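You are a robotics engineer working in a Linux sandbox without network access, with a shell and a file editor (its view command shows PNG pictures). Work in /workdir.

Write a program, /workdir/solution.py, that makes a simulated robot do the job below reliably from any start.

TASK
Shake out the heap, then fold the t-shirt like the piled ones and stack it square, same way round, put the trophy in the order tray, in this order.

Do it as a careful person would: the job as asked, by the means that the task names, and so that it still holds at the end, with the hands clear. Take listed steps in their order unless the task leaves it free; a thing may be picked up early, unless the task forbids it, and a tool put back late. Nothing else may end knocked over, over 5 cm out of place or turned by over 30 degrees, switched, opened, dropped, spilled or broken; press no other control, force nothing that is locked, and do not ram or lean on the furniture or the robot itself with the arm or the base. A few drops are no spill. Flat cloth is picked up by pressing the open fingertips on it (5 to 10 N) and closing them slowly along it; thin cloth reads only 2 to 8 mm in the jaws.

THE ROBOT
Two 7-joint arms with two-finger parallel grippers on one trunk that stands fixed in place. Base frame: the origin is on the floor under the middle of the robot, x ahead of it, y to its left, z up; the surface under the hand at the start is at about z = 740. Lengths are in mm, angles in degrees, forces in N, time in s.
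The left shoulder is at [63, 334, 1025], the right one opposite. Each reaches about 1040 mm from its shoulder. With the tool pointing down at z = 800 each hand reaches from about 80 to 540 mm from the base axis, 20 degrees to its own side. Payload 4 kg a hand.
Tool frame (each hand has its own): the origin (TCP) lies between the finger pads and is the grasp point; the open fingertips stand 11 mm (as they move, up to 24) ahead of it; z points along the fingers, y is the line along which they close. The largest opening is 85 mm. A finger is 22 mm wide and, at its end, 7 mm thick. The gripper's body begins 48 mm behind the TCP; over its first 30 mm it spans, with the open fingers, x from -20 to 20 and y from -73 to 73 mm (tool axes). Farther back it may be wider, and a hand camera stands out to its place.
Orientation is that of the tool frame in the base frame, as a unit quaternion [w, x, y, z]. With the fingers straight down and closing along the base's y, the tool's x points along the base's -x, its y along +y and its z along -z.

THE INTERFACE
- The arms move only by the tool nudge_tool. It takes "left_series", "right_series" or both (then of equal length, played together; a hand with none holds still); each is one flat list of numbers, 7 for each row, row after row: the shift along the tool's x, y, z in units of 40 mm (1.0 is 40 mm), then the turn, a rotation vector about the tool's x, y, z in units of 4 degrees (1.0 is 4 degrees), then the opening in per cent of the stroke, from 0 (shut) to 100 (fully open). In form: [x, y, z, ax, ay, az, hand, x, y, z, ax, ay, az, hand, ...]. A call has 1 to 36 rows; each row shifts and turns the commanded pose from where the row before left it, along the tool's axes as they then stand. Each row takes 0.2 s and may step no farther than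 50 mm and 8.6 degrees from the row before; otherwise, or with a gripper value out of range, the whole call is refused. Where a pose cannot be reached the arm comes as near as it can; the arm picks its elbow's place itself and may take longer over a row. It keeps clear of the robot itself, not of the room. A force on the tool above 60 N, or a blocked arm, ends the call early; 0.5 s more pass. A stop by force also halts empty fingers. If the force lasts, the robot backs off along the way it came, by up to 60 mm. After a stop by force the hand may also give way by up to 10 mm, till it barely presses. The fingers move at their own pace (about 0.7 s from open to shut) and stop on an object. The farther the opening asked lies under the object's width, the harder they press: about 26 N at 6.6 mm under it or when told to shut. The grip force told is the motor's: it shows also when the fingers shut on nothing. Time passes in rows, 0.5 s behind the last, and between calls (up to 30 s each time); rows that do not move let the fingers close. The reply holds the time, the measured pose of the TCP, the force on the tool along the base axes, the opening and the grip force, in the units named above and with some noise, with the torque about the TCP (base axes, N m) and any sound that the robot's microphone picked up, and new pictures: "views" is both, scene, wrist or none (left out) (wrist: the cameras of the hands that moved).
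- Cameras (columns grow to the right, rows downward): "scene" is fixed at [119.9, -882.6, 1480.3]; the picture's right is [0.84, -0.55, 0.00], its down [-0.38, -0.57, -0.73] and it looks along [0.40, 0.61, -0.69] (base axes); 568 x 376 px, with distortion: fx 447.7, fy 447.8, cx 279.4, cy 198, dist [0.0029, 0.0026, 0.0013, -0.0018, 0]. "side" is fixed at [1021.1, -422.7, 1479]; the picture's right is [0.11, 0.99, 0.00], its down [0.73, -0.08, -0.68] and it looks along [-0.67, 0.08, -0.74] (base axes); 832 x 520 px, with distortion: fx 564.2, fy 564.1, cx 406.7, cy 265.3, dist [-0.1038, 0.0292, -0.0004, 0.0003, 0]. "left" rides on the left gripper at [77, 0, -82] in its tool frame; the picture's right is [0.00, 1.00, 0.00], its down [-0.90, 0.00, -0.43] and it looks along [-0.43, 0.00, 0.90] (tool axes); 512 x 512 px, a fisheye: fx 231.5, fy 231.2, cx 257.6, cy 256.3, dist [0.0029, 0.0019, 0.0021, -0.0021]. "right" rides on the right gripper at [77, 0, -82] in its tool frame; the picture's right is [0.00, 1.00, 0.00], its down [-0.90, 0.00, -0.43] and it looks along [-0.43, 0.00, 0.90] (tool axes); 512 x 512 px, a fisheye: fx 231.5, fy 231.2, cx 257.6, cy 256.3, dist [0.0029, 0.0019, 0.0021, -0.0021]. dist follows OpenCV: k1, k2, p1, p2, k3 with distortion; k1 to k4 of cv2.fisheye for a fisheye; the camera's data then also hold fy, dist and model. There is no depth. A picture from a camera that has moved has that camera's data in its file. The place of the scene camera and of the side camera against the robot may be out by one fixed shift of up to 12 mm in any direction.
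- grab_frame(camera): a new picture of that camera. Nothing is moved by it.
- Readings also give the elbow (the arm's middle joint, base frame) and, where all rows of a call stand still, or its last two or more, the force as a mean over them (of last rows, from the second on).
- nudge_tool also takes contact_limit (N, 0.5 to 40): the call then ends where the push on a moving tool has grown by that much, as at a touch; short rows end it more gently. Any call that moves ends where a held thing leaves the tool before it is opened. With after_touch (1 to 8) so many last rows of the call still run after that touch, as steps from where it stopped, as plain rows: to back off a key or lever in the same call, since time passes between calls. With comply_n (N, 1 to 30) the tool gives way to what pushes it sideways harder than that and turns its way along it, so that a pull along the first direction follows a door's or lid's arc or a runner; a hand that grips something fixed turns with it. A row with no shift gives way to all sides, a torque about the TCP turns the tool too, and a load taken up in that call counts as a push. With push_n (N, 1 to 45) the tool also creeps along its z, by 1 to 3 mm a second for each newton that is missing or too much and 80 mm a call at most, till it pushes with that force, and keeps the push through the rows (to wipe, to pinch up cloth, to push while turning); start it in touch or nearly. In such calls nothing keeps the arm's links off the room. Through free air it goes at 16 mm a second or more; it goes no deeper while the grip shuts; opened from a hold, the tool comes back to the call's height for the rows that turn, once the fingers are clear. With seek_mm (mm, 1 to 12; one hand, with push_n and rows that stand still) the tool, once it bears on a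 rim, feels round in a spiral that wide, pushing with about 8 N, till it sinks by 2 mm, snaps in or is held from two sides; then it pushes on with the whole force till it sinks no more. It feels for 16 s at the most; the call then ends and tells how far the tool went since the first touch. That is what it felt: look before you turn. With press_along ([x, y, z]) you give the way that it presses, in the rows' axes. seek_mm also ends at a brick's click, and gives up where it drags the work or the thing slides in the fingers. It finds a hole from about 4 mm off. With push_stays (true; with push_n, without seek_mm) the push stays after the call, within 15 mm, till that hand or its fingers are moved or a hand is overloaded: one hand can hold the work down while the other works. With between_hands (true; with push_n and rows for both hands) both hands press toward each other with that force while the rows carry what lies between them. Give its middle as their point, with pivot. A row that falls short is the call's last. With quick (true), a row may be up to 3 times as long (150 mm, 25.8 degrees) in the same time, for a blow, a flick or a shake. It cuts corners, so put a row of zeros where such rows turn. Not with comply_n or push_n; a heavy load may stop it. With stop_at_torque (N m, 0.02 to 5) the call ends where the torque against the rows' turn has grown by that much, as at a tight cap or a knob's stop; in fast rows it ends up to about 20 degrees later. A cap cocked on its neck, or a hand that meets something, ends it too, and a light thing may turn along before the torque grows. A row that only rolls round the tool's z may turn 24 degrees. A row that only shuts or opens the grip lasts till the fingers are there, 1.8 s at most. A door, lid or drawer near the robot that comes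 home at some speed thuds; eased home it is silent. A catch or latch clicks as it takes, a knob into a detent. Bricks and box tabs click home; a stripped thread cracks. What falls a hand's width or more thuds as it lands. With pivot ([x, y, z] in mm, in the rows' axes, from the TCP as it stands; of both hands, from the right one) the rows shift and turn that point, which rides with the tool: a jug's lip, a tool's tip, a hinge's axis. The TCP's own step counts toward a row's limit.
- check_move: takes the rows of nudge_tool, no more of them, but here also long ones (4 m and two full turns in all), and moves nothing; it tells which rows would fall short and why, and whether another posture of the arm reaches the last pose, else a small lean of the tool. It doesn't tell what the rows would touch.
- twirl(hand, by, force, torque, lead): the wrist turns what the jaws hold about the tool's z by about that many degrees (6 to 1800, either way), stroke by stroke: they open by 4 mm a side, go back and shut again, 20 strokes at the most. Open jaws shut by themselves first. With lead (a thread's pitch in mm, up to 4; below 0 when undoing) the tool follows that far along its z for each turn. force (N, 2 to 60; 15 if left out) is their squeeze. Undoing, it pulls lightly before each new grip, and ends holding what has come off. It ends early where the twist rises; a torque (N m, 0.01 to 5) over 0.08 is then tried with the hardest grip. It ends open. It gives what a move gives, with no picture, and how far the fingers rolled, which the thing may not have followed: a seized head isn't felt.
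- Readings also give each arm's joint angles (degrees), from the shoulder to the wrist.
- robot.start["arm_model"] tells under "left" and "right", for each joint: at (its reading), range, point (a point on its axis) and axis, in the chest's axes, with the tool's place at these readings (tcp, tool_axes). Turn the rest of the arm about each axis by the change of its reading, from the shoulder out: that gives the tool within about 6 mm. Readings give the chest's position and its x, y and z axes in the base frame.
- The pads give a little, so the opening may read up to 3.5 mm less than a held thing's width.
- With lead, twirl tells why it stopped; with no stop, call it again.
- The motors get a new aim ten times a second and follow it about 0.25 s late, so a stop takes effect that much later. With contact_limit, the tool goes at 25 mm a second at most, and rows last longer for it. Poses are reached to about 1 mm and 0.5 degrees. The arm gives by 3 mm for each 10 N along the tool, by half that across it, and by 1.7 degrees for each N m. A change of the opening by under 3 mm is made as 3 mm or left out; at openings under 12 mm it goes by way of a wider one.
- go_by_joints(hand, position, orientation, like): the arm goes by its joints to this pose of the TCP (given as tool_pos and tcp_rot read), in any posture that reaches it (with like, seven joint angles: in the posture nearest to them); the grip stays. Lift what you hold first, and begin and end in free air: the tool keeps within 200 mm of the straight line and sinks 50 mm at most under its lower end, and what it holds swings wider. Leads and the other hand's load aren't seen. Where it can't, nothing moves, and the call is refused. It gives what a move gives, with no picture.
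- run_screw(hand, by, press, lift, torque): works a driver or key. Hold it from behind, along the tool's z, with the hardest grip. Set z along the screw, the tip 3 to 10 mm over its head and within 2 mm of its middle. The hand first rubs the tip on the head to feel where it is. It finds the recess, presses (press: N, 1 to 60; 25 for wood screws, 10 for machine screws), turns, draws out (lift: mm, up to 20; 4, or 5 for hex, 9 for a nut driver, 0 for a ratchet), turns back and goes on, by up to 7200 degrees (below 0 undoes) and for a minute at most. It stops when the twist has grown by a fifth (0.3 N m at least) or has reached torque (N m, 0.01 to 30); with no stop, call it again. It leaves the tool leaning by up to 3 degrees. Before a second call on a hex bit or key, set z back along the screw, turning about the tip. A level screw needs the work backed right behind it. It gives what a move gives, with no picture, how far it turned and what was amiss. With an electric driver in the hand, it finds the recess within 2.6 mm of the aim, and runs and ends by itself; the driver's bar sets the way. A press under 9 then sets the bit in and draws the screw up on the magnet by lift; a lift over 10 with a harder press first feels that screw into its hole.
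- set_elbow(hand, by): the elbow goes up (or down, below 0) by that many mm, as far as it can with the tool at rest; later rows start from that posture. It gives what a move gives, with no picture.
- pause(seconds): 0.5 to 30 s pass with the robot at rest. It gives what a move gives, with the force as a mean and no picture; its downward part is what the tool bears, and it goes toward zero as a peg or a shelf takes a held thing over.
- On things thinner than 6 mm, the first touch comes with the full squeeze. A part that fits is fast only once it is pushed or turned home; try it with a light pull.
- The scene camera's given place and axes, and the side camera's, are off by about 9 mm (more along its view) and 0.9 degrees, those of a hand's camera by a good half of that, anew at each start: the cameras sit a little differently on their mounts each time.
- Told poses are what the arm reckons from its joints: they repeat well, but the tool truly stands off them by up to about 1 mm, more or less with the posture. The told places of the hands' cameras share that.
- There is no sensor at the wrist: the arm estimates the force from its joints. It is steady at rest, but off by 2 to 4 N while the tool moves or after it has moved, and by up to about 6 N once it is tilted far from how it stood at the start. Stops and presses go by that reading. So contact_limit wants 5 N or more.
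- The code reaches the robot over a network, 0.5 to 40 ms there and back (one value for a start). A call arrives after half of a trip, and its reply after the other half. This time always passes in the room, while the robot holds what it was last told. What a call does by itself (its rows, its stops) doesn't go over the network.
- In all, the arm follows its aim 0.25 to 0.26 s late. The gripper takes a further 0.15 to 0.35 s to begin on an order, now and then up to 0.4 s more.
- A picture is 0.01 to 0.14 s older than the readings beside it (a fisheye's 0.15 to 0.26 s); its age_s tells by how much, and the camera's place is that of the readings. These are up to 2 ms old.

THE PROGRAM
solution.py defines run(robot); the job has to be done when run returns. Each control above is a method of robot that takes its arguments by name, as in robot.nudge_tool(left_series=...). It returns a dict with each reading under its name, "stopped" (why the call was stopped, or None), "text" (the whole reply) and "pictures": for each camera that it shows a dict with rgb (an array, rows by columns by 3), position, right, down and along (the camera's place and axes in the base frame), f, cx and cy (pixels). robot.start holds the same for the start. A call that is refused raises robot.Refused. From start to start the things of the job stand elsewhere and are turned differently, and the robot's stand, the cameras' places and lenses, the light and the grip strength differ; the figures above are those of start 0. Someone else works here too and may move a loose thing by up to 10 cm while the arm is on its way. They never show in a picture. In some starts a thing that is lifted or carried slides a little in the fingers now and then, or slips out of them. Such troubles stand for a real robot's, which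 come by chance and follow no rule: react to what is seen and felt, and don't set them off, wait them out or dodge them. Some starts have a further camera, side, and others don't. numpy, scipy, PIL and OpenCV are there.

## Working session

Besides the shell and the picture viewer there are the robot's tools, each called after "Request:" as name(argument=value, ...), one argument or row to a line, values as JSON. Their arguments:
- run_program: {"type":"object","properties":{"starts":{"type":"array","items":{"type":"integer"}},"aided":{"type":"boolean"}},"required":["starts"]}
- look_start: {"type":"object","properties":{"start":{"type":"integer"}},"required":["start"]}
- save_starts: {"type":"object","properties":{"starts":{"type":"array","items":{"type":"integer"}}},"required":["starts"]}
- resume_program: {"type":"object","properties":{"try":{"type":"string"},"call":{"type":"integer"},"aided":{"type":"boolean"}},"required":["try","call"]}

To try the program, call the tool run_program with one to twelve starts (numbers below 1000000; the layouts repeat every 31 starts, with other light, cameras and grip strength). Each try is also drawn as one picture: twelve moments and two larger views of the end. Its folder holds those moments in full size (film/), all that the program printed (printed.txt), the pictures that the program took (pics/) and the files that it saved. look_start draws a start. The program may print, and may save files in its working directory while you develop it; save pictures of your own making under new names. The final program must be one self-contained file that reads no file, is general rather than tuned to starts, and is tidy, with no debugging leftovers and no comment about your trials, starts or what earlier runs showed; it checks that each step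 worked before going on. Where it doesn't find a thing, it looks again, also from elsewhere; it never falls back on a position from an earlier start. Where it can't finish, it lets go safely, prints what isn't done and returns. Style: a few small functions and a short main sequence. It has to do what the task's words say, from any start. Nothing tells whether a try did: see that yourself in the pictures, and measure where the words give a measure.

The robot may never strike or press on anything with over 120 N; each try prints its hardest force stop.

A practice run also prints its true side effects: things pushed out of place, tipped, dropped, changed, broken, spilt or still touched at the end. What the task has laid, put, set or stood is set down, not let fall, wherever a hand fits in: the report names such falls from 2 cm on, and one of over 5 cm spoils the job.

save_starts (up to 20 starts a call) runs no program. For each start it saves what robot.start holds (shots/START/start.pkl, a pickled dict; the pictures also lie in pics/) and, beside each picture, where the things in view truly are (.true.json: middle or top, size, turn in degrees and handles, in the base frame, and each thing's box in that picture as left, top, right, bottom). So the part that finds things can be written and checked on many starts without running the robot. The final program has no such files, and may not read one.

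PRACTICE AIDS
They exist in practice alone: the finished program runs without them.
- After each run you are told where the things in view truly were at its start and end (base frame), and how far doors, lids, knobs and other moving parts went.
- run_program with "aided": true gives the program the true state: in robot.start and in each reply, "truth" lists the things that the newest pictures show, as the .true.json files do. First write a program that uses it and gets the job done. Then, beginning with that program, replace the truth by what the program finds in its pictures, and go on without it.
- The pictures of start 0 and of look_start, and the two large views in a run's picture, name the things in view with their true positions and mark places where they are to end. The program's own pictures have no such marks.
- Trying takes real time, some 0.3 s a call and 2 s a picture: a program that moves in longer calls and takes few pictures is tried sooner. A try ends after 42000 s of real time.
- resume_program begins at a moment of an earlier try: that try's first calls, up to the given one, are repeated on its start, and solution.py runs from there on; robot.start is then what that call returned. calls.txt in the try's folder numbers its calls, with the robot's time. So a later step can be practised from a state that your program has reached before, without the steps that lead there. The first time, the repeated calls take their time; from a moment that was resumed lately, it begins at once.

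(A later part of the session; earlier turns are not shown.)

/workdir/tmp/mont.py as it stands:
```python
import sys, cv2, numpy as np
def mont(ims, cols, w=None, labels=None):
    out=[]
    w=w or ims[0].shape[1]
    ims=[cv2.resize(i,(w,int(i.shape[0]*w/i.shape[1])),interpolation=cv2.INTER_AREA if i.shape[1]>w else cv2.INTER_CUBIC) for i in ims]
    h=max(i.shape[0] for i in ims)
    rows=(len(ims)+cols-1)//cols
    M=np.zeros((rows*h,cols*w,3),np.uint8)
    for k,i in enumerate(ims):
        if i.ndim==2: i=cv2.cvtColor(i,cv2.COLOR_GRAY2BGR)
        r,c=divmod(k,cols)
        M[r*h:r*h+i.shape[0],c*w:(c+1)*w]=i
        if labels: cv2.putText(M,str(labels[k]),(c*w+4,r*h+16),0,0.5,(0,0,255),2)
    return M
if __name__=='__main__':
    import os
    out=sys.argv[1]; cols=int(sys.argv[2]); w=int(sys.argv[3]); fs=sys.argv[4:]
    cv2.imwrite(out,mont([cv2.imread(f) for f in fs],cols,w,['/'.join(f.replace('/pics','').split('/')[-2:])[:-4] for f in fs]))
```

Request:
run_program(
  starts=[0,31,62,93,124,155,186,217],
  aided=true,
)

```text
start 0: the program crashed; ended at 44 s after 21 calls; force stops 0; side effects: none; picture: runs/008_start0/film.png
truly, at the start (base frame, mm): printed yellow t-shirt middle [513.0, -181.0, 772.0], its own corners (two of the hem, then the upper outer ends) [[434.0, -185.0, 741.0], [506.0, -176.0, 741.0], [562.0, -279.0, 741.0], [458.0, -104.0, 741.0]], the middle of its top edge [597.0, -203.0, 745.0], 21% lying open; trophy middle [333.0, -581.0, 785.0], turned -84.0 degrees; order tray top [598.0, -602.0, 744.0], turned -64.0 degrees; folded yellow t-shirt middle [479.0, 208.0, 777.0], turned -61.0 degrees; folded yellow t-shirt middle [491.0, 202.0, 756.0], turned -64.0 degrees; shirt board middle [486.0, 208.0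, 743.0], turned -62.0 degrees; order tray middle [598.0, -602.0, 755.0], turned -64.0 degrees
truly, at the end (base frame, mm): printed yellow t-shirt middle [491.0, -200.0, 744.0], its own corners (two of the hem, then the upper outer ends) [[312.0, -42.0, 760.0], [311.0, -358.0, 761.0], [605.0, -435.0, 748.0], [553.0, -3.0, 749.0]], the middle of its top edge [688.0, -197.0, 742.0], 91% lying open; trophy middle [333.0, -581.0, 785.0], turned -84.0 degrees; order tray top [598.0, -602.0, 744.0], turned -64.0 degrees; folded yellow t-shirt middle [479.0, 208.0, 777.0], turned -61.0 degrees; folded yellow t-shirt middle [491.0, 202.0, 756.0], turned -64.0 degrees; shirt board middle [486.0, 208.0, 743.0], turned -62.0 degrees; order tray middle [598.0, -602.0, 755.0], turned -64.0 degrees
, -376.0, 837.0], [543.0, -383.0, 864.0]], 'top_z': 1207.0, 'own_corners': [[501.0, -46.0, 1195.0], [505.0, -355.0, 1194.0], [532.0, -379.0, 855.0], [523.0, -26.0, 888.0]], 'lies_open': 0.12, 'neck': [491.0, -201.0, 786.0]}
[lay] t=41.8 real=950  | l [300,-64,13] F[1,0,1] w3.3 g26 J[99,64,73,104,-67,69,-93] | r [299,-336,12] F[-1,1,2] w3.6 g25 J[7,28,10,145,-32,9,-56]
[release] t=44.4 real=977  | l [300,-67,35] F[1,1,-1] w34.5 g0 J[101,68,82,103,-70,78,-92] | r [300,-332,47] F[1,1,-1] w33.6 g0 J[15,21,20,142,-22,20,-66]
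SHORT ['left', 'right'] {'left': array([300., -67., 822., 270.,   0.,   0.,  40.]), 'right': array([ 300., -333.,  822.,   90.,    0.,    0.,   40.])} time_s: 44.4
left_tool_pos: [300.6, -66.9, 797.6]
left_tcp_rot: [-0.003, 0.707, 0.707, -0.001]
left_wrist_force: [1.1, 1.4, -1.0]
left_torque: [-0.23, 0.19, -0.01]
left_gripper_width: 34.5
left_gripper_force: 0.1
left_joint angles: [100.9, 67.7, 82.1, 103.2, -69.5, 78.2, -91.6]
left_elbow: [-4.0, -56.9, 1178.8]
left hand out of reach, approached as far as the arm can: row 2 (row 2: the arm would meet the robot's body; short by 12.0 mm and 0.0 degrees)
right_tool_pos: [300.5, -332.4, 810.3]
right_tcp_rot: [-0.002, -0.707, 0.707, 0.002]
right_wrist_force: [1.2, 1.0, -1.3]
right_torque: [-0.04, 0.11, 0.26]
right_gripper_width: 33.6
right_gripper_force: 0.0
right_joint angles: [15.4, 20.7, 20.4, 142.5, -21.7, 19.5, -65.5]
right_elbow: [207.1, -295.9, 1417.0]
left joints allow a turn about the tool's z of: [0.0, 0.0]
right joints allow a turn about the tool's z of: [170.0, -350.0]
chest position: [0.1, -0.2, 1024.7]
chest axes: [[1.0, 0.0, 0.0], [0.0, 1.0, 0.0], [0.0, 0.0, 1.0]]
Traceback (most recent call last):
  File "solution.py", line 309, in run
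    pics = hem_carry(a, y, v)
  File "solution.py", line 266, in hem_carry
    release(a)
    ~~~~~~~^^^
  File "solution.py", line 250, in release
    a.move({h: aim(grip=opening) for h in hands}, {h: a.goal[h] * [1, 1, 1, 1, 1, 1, 0] + [0, 0, up, 0, 0, 0, opening] for h in hands}, tag='release')
    ~~~~~~^^^^^^^^^^^^^^^^^^^^^^^^^^^^^^^^^^^^^^^^^^^^^^^^^^^^^^^^^^^^^^^^^^^^^^^^^^^^^^^^^^^^^^^^^^^^^^^^^^^^^^^^^^^^^^^^^^^^^^^^^^^^^^^^^^^^^^^^^^^^
  File "solution.py", line 156, in move
    raise Trouble('short')
<run_path>.Trouble: short

start 31: the program ran to its end; ended at 46 s after 25 calls; force stops 0; side effects: none; picture: runs/008_start31/film.png
truly, at the start (base frame, mm): printed yellow t-shirt middle [513.0, -181.0, 772.0], its own corners (two of the hem, then the upper outer ends) [[434.0, -185.0, 741.0], [506.0, -176.0, 741.0], [562.0, -279.0, 741.0], [458.0, -104.0, 741.0]], the middle of its top edge [597.0, -203.0, 745.0], 21% lying open; trophy middle [333.0, -581.0, 785.0], turned -84.0 degrees; order tray top [598.0, -602.0, 744.0], turned -64.0 degrees; order tray middle [598.0, -602.0, 755.0], turned -64.0 degrees; folded yellow t-shirt middle [479.0, 208.0, 777.0], turned -61.0 degrees; folded yellow t-shirt middle [491.0, 202.0, 756.0], turned -64.0 degrees; shirt board middle [486.0, 208.0, 743.0], turned -62.0 degrees
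truly, at the end (base frame, mm): printed yellow t-shirt middle [521.0, -196.0, 745.0], its own corners (two of the hem, then the upper outer ends) [[743.0, -40.0, 746.0], [744.0, -359.0, 744.0], [441.0, -356.0, 741.0], [440.0, -22.0, 741.0]], the middle of its top edge [320.0, -198.0, 742.0], 94% lying open; trophy middle [333.0, -581.0, 785.0], turned -84.0 degrees; order tray top [598.0, -602.0, 744.0], turned -64.0 degrees; folded yellow t-shirt middle [479.0, 208.0, 777.0], turned -61.0 degrees; folded yellow t-shirt middle [491.0, 202.0, 756.0], turned -64.0 degrees
ase] t=21.4 real=608  | l [400,-10,84] F[-1,-1,0] w33.7 g0 J[79,47,58,97,-45,62,57] | r [400,-390,84] F[0,0,-1] w34.0 g0 J[-1,23,12,122,-8,36,-56]
[look] t=23.5 real=618  | l [439,-86,320] F[0,-1,0] w85.1 g0 J[75,52,88,51,-57,111,-18] | r [441,-314,320] F[-1,0,-1] w85.1 g0 J[-8,10,-13,89,2,82,-5]
[snap c] {'centre': [485.0, -187.0, 749.0], 'corners': [[400.0, 5.0, 759.0], [382.0, -397.0, 759.0], [651.0, -348.0, 742.0], [660.0, -31.0, 743.0]], 'top_z': 778.0, 'own_corners': [[660.0, -31.0, 743.0], [651.0, -348.0, 742.0], [417.0, -394.0, 755.0], [431.0, 5.0, 751.0]], 'lies_open': 0.59, 'neck': [531.0, -199.0, 746.0]}
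[pinch over] t=25.8 real=625  | l [645,-53,108] F[1,-1,1] w34.0 g0 J[49,73,82,47,-84,96,-94] | r [638,-326,109] F[0,0,-2] w34.3 g0 J[26,53,53,74,-42,73,-62]
[pinch down] t=27.1 real=636  | l [645,-54,6] F[0,-1,1] w34.0 g0 J[50,80,78,52,-87,88,-89] | r [637,-326,7] F[-1,0,-1] w34.3 g0 J[24,60,48,78,-47,62,-59]
[pinch shut] t=33.4 real=823  | l [645,-56,5] F[0,-2,8] w4.3 g5 J[50,80,78,51,-87,87,-89] | r [638,-326,4] F[0,1,7] w5.3 g7 J[24,60,47,78,-47,62,-59]
[lift] t=36.4 real=902  | l [498,-65,445] F[-1,0,0] w4.0 g4 J[65,41,83,37,-57,110,-112] | r [501,-334,446] F[-1,0,-2] w5.0 g6 J[32,24,63,55,-24,111,-71]
[shake] t=37.9 real=925  | l [500,-66,450] F[1,-1,0] w4.0 g4 J[63,41,82,34,-58,112,-113] | r [501,-335,450] F[0,-1,-1] w5.0 g5 J[32,24,64,54,-24,111,-70]
[snap d] {'centre': [498.0, -198.0, 984.0], 'corners': [[511.0, -5.0, 871.0], [460.0, -38.0, 852.0], [470.0, -369.0, 847.0], [547.0, -366.0, 865.0]], 'top_z': 1204.0, 'own_corners': [[508.0, -47.0, 1191.0], [505.0, -356.0, 1192.0], [535.0, -367.0, 856.0], [516.0, -19.0, 858.0]], 'lies_open': 0.13, 'neck': [497.0, -202.0, 789.0]}
[lay] t=42.4 real=1006  | l [719,-66,12] F[0,0,2] w4.0 g4 J[42,76,53,32,-54,73,-106] | r [717,-335,11] F[0,0,0] w5.0 g5 J[15,68,44,53,-42,73,-69]
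[release] t=43.5 real=1021  | l [720,-64,81] F[0,-1,0] w34.0 g0 J[44,70,56,36,-55,75,-104] | r [720,-334,82] F[1,0,-1] w33.7 g0 J[15,62,45,50,-40,79,-71]
[look] t=46.1 real=1023  | l [441,-86,319] F[0,-1,0] w85.1 g0 J[62,39,36,48,-22,98,-35] | r [440,-314,320] F[0,-1,0] w85.1 g0 J[-5,10,-8,89,2,82,-4]
[snap e] {'centre': [521.0, -196.0, 745.0], 'corners': [[743.0, -40.0, 746.0], [376.0, -20.0, 750.0], [368.0, -367.0, 749.0], [744.0, -359.0, 744.0]], 'top_z': 767.0, 'own_corners': [[743.0, -40.0, 746.0], [744.0, -359.0, 744.0], [441.0, -356.0, 741.0], [440.0, -22.0, 741.0]], 'lies_open': 0.94, 'neck': [320.0, -198.0, 742.0]}

start 62: the program ran to its end; ended at 48 s after 25 calls; force stops 0; side effects: none; picture: runs/008_start62/film.png
truly, at the start (base frame, mm): printed yellow t-shirt middle [513.0, -181.0, 772.0], its own corners (two of the hem, then the upper outer ends) [[434.0, -185.0, 741.0], [506.0, -176.0, 741.0], [562.0, -279.0, 741.0], [458.0, -104.0, 741.0]], the middle of its top edge [597.0, -203.0, 745.0], 21% lying open; trophy middle [333.0, -581.0, 785.0], turned -84.0 degrees; order tray top [598.0, -602.0, 744.0], turned -64.0 degrees; folded yellow t-shirt middle [479.0, 208.0, 777.0], turned -61.0 degrees; folded yellow t-shirt middle [491.0, 202.0, 756.0], turned -64.0 degrees; order tray middle [598.0, -602.0, 755.0], turned -64.0 degrees; shirt board middle [486.0, 208.0, 743.0], turned -62.0 degrees
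truly, at the end (base frame, mm): printed yellow t-shirt middle [574.0, -201.0, 744.0], its own corners (two of the hem, then the upper outer ends) [[798.0, -44.0, 748.0], [800.0, -359.0, 745.0], [488.0, -363.0, 741.0], [497.0, -40.0, 748.0]], the middle of its top edge [373.0, -203.0, 742.0], 95% lying open; trophy middle [333.0, -581.0, 785.0], turned -84.0 degrees; order tray top [598.0, -602.0, 744.0], turned -64.0 degrees; folded yellow t-shirt middle [479.0, 208.0, 777.0], turned -61.0 degrees; folded yellow t-shirt middle [491.0, 202.0, 756.0], turned -64.0 degrees; shirt board middle [486.0, 208.0, 743.0], turned -62.0 degrees
al=713  | l [400,-11,83] F[-1,1,0] w34.4 g0 J[78,46,56,97,-44,61,57] | r [401,-389,84] F[0,-2,0] w34.4 g0 J[-38,28,-38,121,27,39,-2]
[look] t=28.1 real=716  | l [440,-85,321] F[0,0,0] w85.3 g0 J[73,49,80,49,-52,109,-21] | r [439,-314,320] F[0,-2,0] w85.3 g0 J[-33,14,-45,88,10,82,-12]
[snap c] {'centre': [492.0, -182.0, 747.0], 'corners': [[659.0, -20.0, 751.0], [402.0, 13.0, 741.0], [384.0, -401.0, 743.0], [675.0, -332.0, 745.0]], 'top_z': 774.0, 'own_corners': [[659.0, -20.0, 751.0], [675.0, -332.0, 745.0], [415.0, -412.0, 748.0], [410.0, -17.0, 761.0]], 'lies_open': 0.63, 'neck': [543.0, -189.0, 746.0]}
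[pinch over] t=30.2 real=723  | l [644,-43,109] F[-1,0,0] w34.0 g0 J[48,71,79,48,-81,95,-92] | r [662,-311,111] F[-1,-1,0] w34.4 g0 J[15,50,28,65,-22,70,-78]
[pinch down] t=32.3 real=749  | l [646,-41,6] F[0,0,1] w34.0 g0 J[51,78,76,55,-85,86,-87] | r [659,-309,6] F[0,-2,0] w34.4 g0 J[14,57,25,72,-25,56,-75]
[pinch shut] t=34.5 real=811  | l [646,-44,5] F[-1,1,6] w3.1 g35 J[51,79,76,55,-85,85,-86] | r [661,-309,3] F[-1,-1,7] w3.6 g35 J[14,57,25,72,-26,56,-75]
[lift] t=37.5 real=903  | l [502,-68,446] F[-1,1,-1] w2.7 g35 J[62,41,78,33,-55,111,-114] | r [500,-331,446] F[-1,-2,0] w3.6 g35 J[19,20,34,54,-11,108,-81]
[shake] t=39.0 real=929  | l [500,-68,450] F[0,2,-2] w2.7 g35 J[63,40,78,34,-55,110,-114] | r [501,-332,450] F[0,0,0] w3.6 g35 J[18,20,33,53,-12,109,-81]
[snap d] {'centre': [500.0, -202.0, 982.0], 'corners': [[524.0, -6.0, 878.0], [477.0, -26.0, 874.0], [474.0, -392.0, 845.0], [537.0, -367.0, 863.0]], 'top_z': 1205.0, 'own_corners': [[499.0, -48.0, 1196.0], [506.0, -355.0, 1194.0], [526.0, -369.0, 853.0], [527.0, -30.0, 879.0]], 'lies_open': 0.14, 'neck': [492.0, -207.0, 786.0]}
[lay] t=44.0 real=1022  | l [771,-68,12] F[-1,2,0] w2.7 g35 J[41,78,54,32,-58,65,-103] | r [773,-333,14] F[0,-1,0] w3.6 g35 J[5,72,25,32,-25,78,-82]
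[release] t=45.2 real=1040  | l [770,-68,82] F[0,2,-2] w34.0 g0 J[41,72,55,33,-56,68,-104] | r [769,-332,81] F[-1,0,0] w33.6 g0 J[6,67,26,32,-24,82,-83]
[look] t=48.0 real=1043  | l [440,-83,319] F[-1,1,0] w85.3 g0 J[66,40,47,50,-29,99,-31] | r [439,-315,320] F[0,-1,0] w85.3 g0 J[-15,10,-20,89,4,81,-6]
[snap e] {'centre': [574.0, -201.0, 744.0], 'corners': [[798.0, -44.0, 748.0], [422.0, -33.0, 747.0], [432.0, -383.0, 745.0], [800.0, -359.0, 745.0]], 'top_z': 769.0, 'own_corners': [[798.0, -44.0, 748.0], [800.0, -359.0, 745.0], [488.0, -363.0, 741.0], [497.0, -40.0, 748.0]], 'lies_open': 0.95, 'neck': [373.0, -203.0, 742.0]}

start 93: the program ran to its end; ended at 45 s after 26 calls; force stops 0; side effects: none; picture: runs/008_start93/film.png
truly, at the start (base frame, mm): printed yellow t-shirt middle [513.0, -181.0, 772.0], its own corners (two of the hem, then the upper outer ends) [[434.0, -185.0, 741.0], [506.0, -176.0, 741.0], [562.0, -279.0, 741.0], [458.0, -104.0, 741.0]], the middle of its top edge [597.0, -203.0, 745.0], 21% lying open; trophy middle [333.0, -581.0, 785.0], turned -84.0 degrees; order tray top [598.0, -602.0, 744.0], turned -64.0 degrees; order tray middle [598.0, -602.0, 755.0], turned -64.0 degrees; folded yellow t-shirt middle [479.0, 208.0, 777.0], turned -61.0 degrees; folded yellow t-shirt middle [491.0, 202.0, 756.0], turned -64.0 degrees
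truly, at the end (base frame, mm): printed yellow t-shirt middle [510.0, -266.0, 755.0], its own corners (two of the hem, then the upper outer ends) [[635.0, -222.0, 741.0], [674.0, -289.0, 761.0], [401.0, -388.0, 741.0], [550.0, -184.0, 744.0]], the middle of its top edge [380.0, -269.0, 763.0], 41% lying open; trophy middle [333.0, -581.0, 785.0], turned -84.0 degrees; order tray top [598.0, -602.0, 744.0], turned -64.0 degrees; folded yellow t-shirt middle [479.0, 208.0, 777.0], turned -61.0 degrees; folded yellow t-shirt middle [491.0, 202.0, 756.0], turned -64.0 degrees
6] | r [589,-390,84] F[1,2,0] w34.4 g0 J[1,41,13,85,-11,54,-59]
[look] t=21.9 real=576  | l [440,-87,319] F[0,1,-2] w85.2 g0 J[74,52,88,50,-58,112,-19] | r [441,-314,320] F[1,0,0] w85.2 g0 J[-5,10,-9,89,2,81,-3]
[snap c] {'centre': [611.0, -185.0, 752.0], 'corners': [[664.0, -14.0, 745.0], [493.0, -33.0, 742.0], [573.0, -405.0, 749.0], [667.0, -341.0, 741.0]], 'top_z': 781.0, 'own_corners': [[493.0, -33.0, 742.0], [505.0, -343.0, 747.0], [581.0, -400.0, 747.0], [614.0, -2.0, 751.0]], 'lies_open': 0.47, 'neck': [700.0, -198.0, 741.0]}
{'left': array([ 711., -126.]), 'right': array([ 683., -276.])}
[pinch over] t=25.0 real=583  | l [709,-127,108] F[-1,2,0] w34.4 g0 J[44,75,77,33,-90,84,-101] | r [683,-277,111] F[0,0,0] w34.4 g0 J[4,52,17,60,-30,73,-74]
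[pinch down] t=26.4 real=608  | l [711,-126,8] F[-3,2,4] w34.4 g0 J[43,82,74,32,-90,79,-101] | r [683,-277,8] F[1,2,4] w34.8 g1 J[4,59,15,64,-32,62,-69]
[pinch shut] t=28.6 real=684  | l [711,-127,7] F[-3,2,6] w0.0 g23 J[43,82,74,32,-90,79,-101] | r [683,-276,8] F[-1,2,7] w2.4 g30 J[4,59,15,65,-32,62,-69]
[lift] t=31.3 real=750  | l [599,-128,447] F[0,0,-1] w0.0 g24 J[54,47,84,34,-82,99,-111] | r [600,-272,444] F[1,2,-2] w2.4 g30 J[3,31,18,37,-27,108,-87]
[shake] t=33.6 real=796  | l [600,-128,449] F[-1,0,1] w0.0 g23 J[53,46,83,34,-81,99,-111] | r [601,-272,449] F[0,2,0] w2.4 g30 J[3,31,18,37,-28,108,-87]
[snap f] {'centre': [598.0, -262.0, 969.0], 'corners': [[630.0, -182.0, 894.0], [556.0, -179.0, 898.0], [533.0, -287.0, 783.0], [640.0, -337.0, 1051.0]], 'top_z': 1205.0, 'own_corners': [[571.0, -219.0, 745.0], [591.0, -282.0, 796.0], [629.0, -335.0, 1062.0], [631.0, -189.0, 891.0]], 'lies_open': 0.11, 'neck': [628.0, -268.0, 1128.0]}
[lay] t=39.2 real=910  | l [306,-128,12] F[1,1,0] w0.0 g24 J[100,70,80,108,-89,77,-82] | r [307,-274,12] F[2,1,-1] w2.4 g30 J[-12,31,-7,143,-57,14,-27]
[release] t=42.3 real=946  | l [304,-128,81] F[-1,2,-1] w34.0 g0 J[94,46,60,106,-65,56,-94] | r [305,-272,82] F[0,0,-2] w34.4 g0 J[2,16,11,140,-36,32,-50]
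[look] t=44.8 real=948  | l [439,-86,320] F[-1,2,0] w85.2 g0 J[60,37,29,49,-17,97,-38] | r [440,-314,320] F[0,-2,-2] w84.8 g0 J[-5,10,-9,89,2,81,-4]
[snap g] {'centre': [510.0, -266.0, 755.0], 'corners': [[692.0, -217.0, 758.0], [296.0, -260.0, 761.0], [407.0, -403.0, 746.0], [698.0, -339.0, 742.0]], 'top_z': 788.0, 'own_corners': [[635.0, -222.0, 741.0], [674.0, -289.0, 761.0], [401.0, -388.0, 741.0], [550.0, -184.0, 744.0]], 'lies_open': 0.41, 'neck': [380.0, -269.0, 763.0]}

start 124: the program ran to its end; ended at 47 s after 26 calls; force stops 0; side effects: none; picture: runs/008_start124/film.png
truly, at the start (base frame, mm): printed yellow t-shirt middle [513.0, -181.0, 772.0], its own corners (two of the hem, then the upper outer ends) [[434.0, -185.0, 741.0], [506.0, -176.0, 741.0], [562.0, -279.0, 741.0], [458.0, -104.0, 741.0]], the middle of its top edge [597.0, -203.0, 745.0], 21% lying open; trophy middle [333.0, -581.0, 785.0], turned -84.0 degrees; order tray top [598.0, -602.0, 744.0], turned -64.0 degrees; folded yellow t-shirt middle [479.0, 208.0, 777.0], turned -61.0 degrees; order tray middle [598.0, -602.0, 755.0], turned -64.0 degrees; folded yellow t-shirt middle [491.0, 202.0, 756.0], turned -64.0 degrees; shirt board middle [486.0, 208.0, 743.0], turned -62.0 degrees
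truly, at the end (base frame, mm): printed yellow t-shirt middle [398.0, -216.0, 750.0], its own corners (two of the hem, then the upper outer ends) [[635.0, -203.0, 742.0], [461.0, -404.0, 744.0], [334.0, -400.0, 748.0], [379.0, -38.0, 741.0]], the middle of its top edge [338.0, -177.0, 747.0], 62% lying open; trophy middle [333.0, -581.0, 785.0], turned -84.0 degrees; order tray top [598.0, -602.0, 744.0], turned -64.0 degrees; folded yellow t-shirt middle [479.0, 208.0, 777.0], turned -61.0 degrees; folded yellow t-shirt middle [491.0, 202.0, 756.0], turned -64.0 degrees
| r [590,-390,84] F[0,0,-2] w34.0 g0 J[-26,47,-36,84,30,59,-1]
[look] t=26.6 real=735  | l [440,-85,321] F[2,0,-3] w85.1 g0 J[74,51,86,50,-57,112,-19] | r [440,-316,321] F[-1,0,0] w85.1 g0 J[-32,14,-44,88,10,82,-12]
[snap c] {'centre': [615.0, -186.0, 750.0], 'corners': [[686.0, -34.0, 748.0], [494.0, -34.0, 742.0], [502.0, -343.0, 747.0], [615.0, -407.0, 746.0]], 'top_z': 779.0, 'own_corners': [[494.0, -34.0, 742.0], [502.0, -343.0, 747.0], [605.0, -413.0, 748.0], [612.0, -7.0, 752.0]], 'lies_open': 0.5, 'neck': [711.0, -195.0, 742.0]}
{'left': array([694., -80.]), 'right': array([ 667., -340.])}
[pinch over] t=29.5 real=742  | l [694,-82,109] F[1,1,-4] w34.3 g0 J[41,74,75,32,-85,91,-101] | r [666,-341,109] F[-2,0,-1] w34.3 g0 J[0,51,19,63,-31,74,-66]
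[pinch down] t=30.8 real=758  | l [694,-80,7] F[0,0,-1] w34.3 g0 J[41,81,74,34,-87,85,-98] | r [668,-340,6] F[0,0,2] w34.6 g0 J[-1,59,17,67,-33,63,-62]
[pinch shut] t=33.2 real=830  | l [694,-83,6] F[-1,0,6] w2.0 g42 J[41,81,73,33,-87,85,-98] | r [668,-340,7] F[-1,0,7] w3.6 g43 J[-1,58,17,68,-34,62,-62]
[lift] t=36.8 real=932  | l [601,-74,443] F[2,0,-4] w2.0 g43 J[49,45,81,34,-77,103,-108] | r [601,-327,445] F[0,0,0] w3.3 g43 J[-2,31,20,37,-28,109,-81]
[shake] t=38.5 real=959  | l [600,-72,450] F[0,1,-2] w2.0 g42 J[50,44,81,34,-77,103,-108] | r [600,-328,450] F[-1,0,0] w3.3 g42 J[-3,32,20,35,-29,111,-82]
[snap f] {'centre': [599.0, -220.0, 1083.0], 'corners': [[610.0, -23.0, 1051.0], [554.0, -10.0, 1081.0], [599.0, -384.0, 1125.0], [659.0, -335.0, 1012.0]], 'top_z': 1207.0, 'own_corners': [[584.0, -225.0, 850.0], [664.0, -325.0, 1013.0], [599.0, -384.0, 1125.0], [575.0, -8.0, 1089.0]], 'lies_open': 0.19, 'neck': [629.0, -183.0, 1149.0]}
[lay] t=43.3 real=1050  | l [301,-73,14] F[4,2,-2] w2.0 g42 J[98,68,80,117,-88,76,-72] | r [306,-329,12] F[0,0,3] w3.3 g42 J[-18,31,2,142,-53,20,-18]
[release] t=44.6 real=1069  | l [306,-72,82] F[2,0,-2] w34.0 g0 J[100,64,90,114,-80,83,-76] | r [306,-328,81] F[0,1,0] w34.0 g0 J[-6,18,17,138,-33,36,-39]
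[look] t=46.5 real=1078  | l [441,-84,320] F[1,1,-2] w85.1 g0 J[74,49,81,50,-53,109,-20] | r [440,-314,320] F[-1,1,0] w85.1 g0 J[-5,10,-9,88,2,82,-4]
[snap g] {'centre': [398.0, -216.0, 750.0], 'corners': [[417.0, -2.0, 745.0], [284.0, -291.0, 756.0], [458.0, -409.0, 754.0], [635.0, -203.0, 742.0]], 'top_z': 780.0, 'own_corners': [[635.0, -203.0, 742.0], [461.0, -404.0, 744.0], [334.0, -400.0, 748.0], [379.0, -38.0, 741.0]], 'lies_open': 0.62, 'neck': [338.0, -177.0, 747.0]}

start 155: the program ran to its end; ended at 38 s after 22 calls; force stops 0; side effects: none; picture: runs/008_start155/film.png
truly, at the start (base frame, mm): printed yellow t-shirt middle [513.0, -181.0, 772.0], its own corners (two of the hem, then the upper outer ends) [[434.0, -185.0, 741.0], [506.0, -176.0, 741.0], [562.0, -279.0, 741.0], [458.0, -104.0, 741.0]], the middle of its top edge [597.0, -203.0, 745.0], 21% lying open; trophy middle [333.0, -581.0, 785.0], turned -84.0 degrees; order tray top [598.0, -602.0, 744.0], turned -64.0 degrees; order tray middle [598.0, -602.0, 755.0], turned -64.0 degrees; folded yellow t-shirt middle [479.0, 208.0, 777.0], turned -61.0 degrees; folded yellow t-shirt middle [491.0, 202.0, 756.0], turned -64.0 degrees; shirt board middle [486.0, 208.0, 743.0], turned -62.0 degrees
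truly, at the end (base frame, mm): printed yellow t-shirt middle [485.0, -186.0, 748.0], its own corners (two of the hem, then the upper outer ends) [[656.0, -23.0, 746.0], [661.0, -341.0, 744.0], [401.0, -405.0, 744.0], [412.0, -16.0, 762.0]], the middle of its top edge [532.0, -198.0, 746.0], 61% lying open; trophy middle [333.0, -581.0, 785.0], turned -84.0 degrees; order tray top [598.0, -602.0, 744.0], turned -64.0 degrees; folded yellow t-shirt middle [479.0, 208.0, 777.0], turned -61.0 degrees; folded yellow t-shirt middle [491.0, 202.0, 756.0], turned -64.0 degrees
shake] t=18.0 real=680  | l [519,-11,340] F[-1,1,-1] w3.6 g30 J[55,44,57,41,-38,107,45] | r [520,-390,340] F[0,0,0] w5.6 g5 J[-4,20,6,71,-2,88,-65]
[lay] t=22.8 real=873  | l [401,-11,14] F[1,2,-1] w3.6 g31 J[76,53,52,100,-51,54,62] | r [399,-391,15] F[1,0,-2] w5.6 g4 J[-7,33,4,125,-5,22,-59]
[release] t=24.0 real=894  | l [399,-9,85] F[0,1,-1] w33.7 g0 J[79,46,58,98,-44,61,57] | r [400,-390,84] F[-1,-1,0] w33.7 g0 J[-7,23,4,122,-2,35,-61]
[look] t=26.8 real=899  | l [440,-84,321] F[0,2,0] w84.8 g0 J[74,49,81,50,-52,109,-20] | r [440,-315,319] F[-1,-2,0] w85.1 g0 J[-11,10,-16,89,3,81,-5]
[snap c] {'centre': [485.0, -186.0, 748.0], 'corners': [[396.0, 4.0, 748.0], [389.0, -413.0, 744.0], [661.0, -341.0, 744.0], [656.0, -23.0, 746.0]], 'top_z': 774.0, 'own_corners': [[656.0, -23.0, 746.0], [661.0, -341.0, 744.0], [401.0, -405.0, 744.0], [412.0, -16.0, 762.0]], 'lies_open': 0.61, 'neck': [532.0, -198.0, 746.0]}
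[pinch over] t=28.8 real=904  | l [440,-84,321] F[1,2,1] w84.8 g0 J[74,49,81,50,-52,109,-20] | r [527,-268,110] F[-1,-1,1] w25.6 g0 J[34,37,41,97,-28,56,-72]
[pinch down] t=30.9 real=919  | l [440,-84,321] F[1,2,1] w84.8 g0 J[74,49,81,50,-52,109,-20] | r [527,-268,16] F[0,0,1] w25.6 g0 J[29,46,34,102,-36,44,-66]
[pinch shut] t=32.8 real=939  | l [440,-84,321] F[1,2,1] w84.8 g0 J[74,49,81,50,-52,109,-20] | r [527,-268,13] F[0,0,2] w0.0 g25 J[29,46,34,102,-36,44,-66]
[snap d] {'centre': [485.0, -186.0, 748.0], 'corners': [[396.0, 4.0, 748.0], [389.0, -413.0, 744.0], [661.0, -341.0, 744.0], [656.0, -23.0, 746.0]], 'top_z': 774.0, 'own_corners': [[656.0, -23.0, 746.0], [661.0, -341.0, 744.0], [401.0, -405.0, 744.0], [412.0, -16.0, 762.0]], 'lies_open': 0.61, 'neck': [532.0, -198.0, 746.0]}
[pull] t=35.0 real=945  | l [440,-84,321] F[1,1,1] w84.8 g0 J[74,49,81,50,-52,109,-20] | r [291,-267,15] F[0,-1,0] w0.0 g25 J[30,28,20,145,-48,13,-55]
[release] t=36.2 real=946  | l [440,-84,321] F[1,0,1] w84.8 g0 J[74,49,81,50,-52,109,-20] | r [293,-268,85] F[-2,0,-1] w34.0 g0 J[53,16,47,140,-23,31,-78]
[look] t=38.2 real=948  | l [439,-85,320] F[1,1,1] w84.8 g0 J[74,48,79,50,-51,108,-21] | r [440,-314,320] F[0,-2,-1] w85.1 g0 J[8,10,7,89,-1,82,-1]
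[snap e] {'centre': [485.0, -186.0, 748.0], 'corners': [[396.0, 4.0, 748.0], [389.0, -413.0, 744.0], [661.0, -341.0, 744.0], [656.0, -23.0, 746.0]], 'top_z': 774.0, 'own_corners': [[656.0, -23.0, 746.0], [661.0, -341.0, 744.0], [401.0, -405.0, 744.0], [412.0, -16.0, 762.0]], 'lies_open': 0.61, 'neck': [532.0, -198.0, 746.0]}

start 186: the program ran to its end; ended at 51 s after 26 calls; force stops 0; side effects: none; picture: runs/008_start186/film.png
truly, at the start (base frame, mm): printed yellow t-shirt middle [513.0, -181.0, 772.0], its own corners (two of the hem, then the upper outer ends) [[434.0, -185.0, 741.0], [506.0, -176.0, 741.0], [562.0, -279.0, 741.0], [458.0, -104.0, 741.0]], the middle of its top edge [597.0, -203.0, 745.0], 21% lying open; trophy middle [333.0, -581.0, 785.0], turned -84.0 degrees; order tray top [598.0, -602.0, 744.0], turned -64.0 degrees; folded yellow t-shirt middle [479.0, 208.0, 777.0], turned -61.0 degrees; folded yellow t-shirt middle [491.0, 202.0, 756.0], turned -64.0 degrees; shirt board middle [486.0, 208.0, 743.0], turned -62.0 degrees; order tray middle [598.0, -602.0, 755.0], turned -64.0 degrees
truly, at the end (base frame, mm): printed yellow t-shirt middle [442.0, -180.0, 747.0], its own corners (two of the hem, then the upper outer ends) [[668.0, -61.0, 742.0], [604.0, -241.0, 742.0], [357.0, -390.0, 749.0], [417.0, -20.0, 751.0]], the middle of its top edge [334.0, -172.0, 748.0], 74% lying open; trophy middle [333.0, -581.0, 785.0], turned -84.0 degrees; order tray top [598.0, -602.0, 744.0], turned -64.0 degrees; folded yellow t-shirt middle [479.0, 208.0, 777.0], turned -61.0 degrees; folded yellow t-shirt middle [491.0, 202.0, 756.0], turned -64.0 degrees
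590,-390,84] F[0,-1,-1] w34.5 g0 J[-26,47,-35,83,29,59,0]
[look] t=24.7 real=720  | l [441,-85,321] F[0,0,1] w85.2 g0 J[74,50,83,50,-54,110,-20] | r [440,-315,320] F[0,1,-1] w85.2 g0 J[-31,14,-43,88,9,82,-12]
[snap c] {'centre': [614.0, -185.0, 751.0], 'corners': [[694.0, -45.0, 750.0], [495.0, -30.0, 742.0], [500.0, -343.0, 749.0], [674.0, -343.0, 741.0]], 'top_z': 780.0, 'own_corners': [[495.0, -30.0, 742.0], [500.0, -343.0, 749.0], [598.0, -410.0, 750.0], [601.0, -16.0, 763.0]], 'lies_open': 0.49, 'neck': [701.0, -192.0, 742.0]}
{'left': array([ 691., -113.]), 'right': array([ 662., -313.])}
[pinch over] t=27.8 real=727  | l [691,-112,109] F[0,1,0] w33.5 g0 J[44,73,75,34,-86,88,-102] | r [660,-314,111] F[0,0,-1] w34.0 g0 J[1,49,16,66,-29,71,-69]
[pinch down] t=29.1 real=745  | l [691,-114,8] F[0,-1,4] w33.5 g0 J[43,81,73,33,-87,82,-101] | r [663,-313,9] F[-1,1,4] w34.0 g0 J[0,57,14,70,-31,60,-65]
[pinch shut] t=35.4 real=959  | l [691,-115,7] F[-1,-1,7] w7.5 g3 J[43,81,72,33,-87,82,-100] | r [663,-313,9] F[-1,1,8] w8.5 g3 J[0,57,14,69,-31,60,-65]
[lift] t=39.1 real=1036  | l [600,-104,445] F[-1,0,1] w4.5 g20 J[52,45,82,35,-78,100,-110] | r [600,-297,445] F[0,0,0] w3.5 g16 J[0,30,18,39,-27,107,-84]
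[shake] t=40.9 real=1066  | l [600,-102,451] F[0,-1,1] w4.0 g20 J[51,45,81,33,-79,101,-110] | r [600,-298,450] F[1,1,-1] w3.5 g16 J[0,30,17,38,-27,108,-85]
[snap f] {'centre': [597.0, -188.0, 1038.0], 'corners': [[630.0, -36.0, 1047.0], [560.0, -53.0, 1036.0], [591.0, -355.0, 1093.0], [630.0, -373.0, 1108.0]], 'top_z': 1212.0, 'own_corners': [[618.0, -78.0, 806.0], [546.0, -271.0, 838.0], [617.0, -377.0, 1126.0], [627.0, -51.0, 1057.0]], 'lies_open': 0.13, 'neck': [615.0, -170.0, 1172.0]}
[lay] t=46.0 real=1132  | l [305,-103,13] F[1,0,4] w4.0 g20 J[99,68,78,112,-88,75,-77] | r [306,-298,12] F[0,2,-1] w3.5 g16 J[-16,31,-5,143,-53,15,-25]
[release] t=48.0 real=1154  | l [304,-102,81] F[-1,0,0] w34.0 g0 J[95,46,64,110,-67,57,-88] | r [305,-297,82] F[0,0,-1] w33.5 g0 J[-2,16,12,139,-33,33,-47]
[look] t=50.5 real=1159  | l [441,-86,319] F[-1,1,0] w85.2 g0 J[62,38,35,50,-21,97,-36] | r [441,-315,319] F[1,1,-2] w85.2 g0 J[-6,10,-9,89,2,81,-4]
[snap g] {'centre': [442.0, -180.0, 747.0], 'corners': [[323.0, -43.0, 750.0], [315.0, -364.0, 752.0], [660.0, -269.0, 752.0], [670.0, -50.0, 742.0]], 'top_z': 780.0, 'own_corners': [[668.0, -61.0, 742.0], [604.0, -241.0, 742.0], [357.0, -390.0, 749.0], [417.0, -20.0, 751.0]], 'lies_open': 0.74, 'neck': [334.0, -172.0, 748.0]}

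start 217: the program crashed; ended at 37 s after 17 calls; force stops 0; side effects: none; picture: runs/008_start217/film.png
truly, at the start (base frame, mm): printed yellow t-shirt middle [513.0, -181.0, 772.0], its own corners (two of the hem, then the upper outer ends) [[434.0, -185.0, 741.0], [506.0, -176.0, 741.0], [562.0, -279.0, 741.0], [458.0, -104.0, 741.0]], the middle of its top edge [597.0, -203.0, 745.0], 21% lying open; trophy middle [333.0, -581.0, 785.0], turned -84.0 degrees; order tray top [598.0, -602.0, 744.0], turned -64.0 degrees; order tray middle [598.0, -602.0, 755.0], turned -64.0 degrees; folded yellow t-shirt middle [479.0, 208.0, 777.0], turned -61.0 degrees; folded yellow t-shirt middle [491.0, 202.0, 756.0], turned -64.0 degrees
truly, at the end (base frame, mm): printed yellow t-shirt middle [486.0, -189.0, 748.0], its own corners (two of the hem, then the upper outer ends) [[659.0, -32.0, 743.0], [651.0, -348.0, 742.0], [393.0, -397.0, 744.0], [412.0, -19.0, 761.0]], the middle of its top edge [536.0, -203.0, 746.0], 60% lying open; trophy middle [333.0, -581.0, 785.0], turned -84.0 degrees; order tray top [598.0, -602.0, 744.0], turned -64.0 degrees; order tray middle [598.0, -602.0, 755.0], turned -64.0 degrees; folded yellow t-shirt middle [479.0, 208.0, 777.0], turned -61.0 degrees; folded yellow t-shirt middle [491.0, 202.0, 756.0], turned -64.0 degrees
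 g0 J[74,51,85,50,-55,110,-19] | r [527,-273,14] F[2,2,0] w25.2 g0 J[25,44,28,102,-29,41,-71]
[pinch shut] t=36.1 real=905  | l [439,-86,320] F[-2,-1,1] w85.3 g0 J[74,51,85,50,-55,110,-19] | r [527,-273,5] F[-2,1,6] w6.9 g3 J[24,45,27,102,-30,41,-71]
[snap d] {'centre': [487.0, -189.0, 748.0], 'corners': [[404.0, 9.0, 741.0], [382.0, -404.0, 745.0], [651.0, -348.0, 742.0], [659.0, -32.0, 743.0]], 'top_z': 776.0, 'own_corners': [[659.0, -32.0, 743.0], [651.0, -348.0, 742.0], [393.0, -397.0, 744.0], [412.0, -19.0, 761.0]], 'lies_open': 0.6, 'neck': [536.0, -203.0, 746.0]}
[pull] t=37.1 real=923 stopped in row 3 (right hand): the held thing left the tool; the commanded pose is now the measured one | l [440,-86,320] F[-1,-2,2] w85.3 g0 J[74,51,85,50,-55,110,-19] | r [463,-274,77] F[1,1,0] w0.0 g14 J[31,31,32,113,-25,42,-74]
SHORT ['right'] {'right': array([ 292., -273.,  755.,   90.,    0.,    0.,    0.])} time_s: 37.1
left_tool_pos: [439.4, -85.9, 1082.5]
left_tcp_rot: [-0.002, 1.0, 0.0, 0.003]
left_wrist_force: [-0.6, -1.6, 1.5]
left_torque: [0.46, -0.13, 0.15]
left_gripper_width: 85.3
left_gripper_force: 0.1
left_joint angles: [74.3, 50.8, 85.1, 50.2, -55.4, 110.5, -19.3]
left_elbow: [159.9, 15.0, 1285.9]
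right_tool_pos: [462.4, -273.7, 840.1]
right_tcp_rot: [-0.005, 0.709, -0.705, 0.004]
right_wrist_force: [1.0, 1.4, -0.3]
right_torque: [-0.16, 0.21, -0.11]
right_gripper_width: 0.0
right_gripper_force: 14.4
right_joint angles: [30.6, 31.3, 32.2, 112.7, -24.6, 42.1, -73.6]
right_elbow: [253.8, -222.1, 1382.0]
right joints allow a turn about the tool's z of: [80.0, -340.0]
chest position: [0.1, -0.2, 1024.7]
chest axes: [[1.0, 0.0, 0.0], [0.0, 1.0, 0.0], [0.0, 0.0, 1.0]]
stopped in row 3 (right hand): the held thing left the tool; the commanded pose is now the measured one
Traceback (most recent call last):
  File "solution.py", line 305, in run
    a.move({'right': aim([n[0] - 50, n[1] - 70], 80)}, {'right': aim([n[0] - 150, n[1] - 70], 80)}, {'right': aim([n[0] - 240, n[1] - 70], 15)}, tag='pull')
    ~~~~~~^^^^^^^^^^^^^^^^^^^^^^^^^^^^^^^^^^^^^^^^^^^^^^^^^^^^^^^^^^^^^^^^^^^^^^^^^^^^^^^^^^^^^^^^^^^^^^^^^^^^^^^^^^^^^^^^^^^^^^^^^^^^^^^^^^^^^^^^^^^^^^^^^^
  File "solution.py", line 156, in move
    raise Trouble('short')
<run_path>.Trouble: short
```

```bash
cd /workdir; sed -i 's|open(f./workdir/runs/{run}/{n}.pkl.,.rb.)|open(f"/workdir/runs/{run}{n}.pkl" if "/" in n else f"/workdir/runs/{run}/{n}.pkl","rb")|' tmp/v.py; E=250,850,-500,100,1; python3 tmp/v.py 008_start 3 560 31/c:Tleft:$E 62/c:Tleft:$E 124/c:Tleft:$E 31/e:Tleft:$E 62/e:Tleft:$E 186/g:Tleft:$E 31/d:side 62/d:side 186/f:side
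```

```text
(no output)
```

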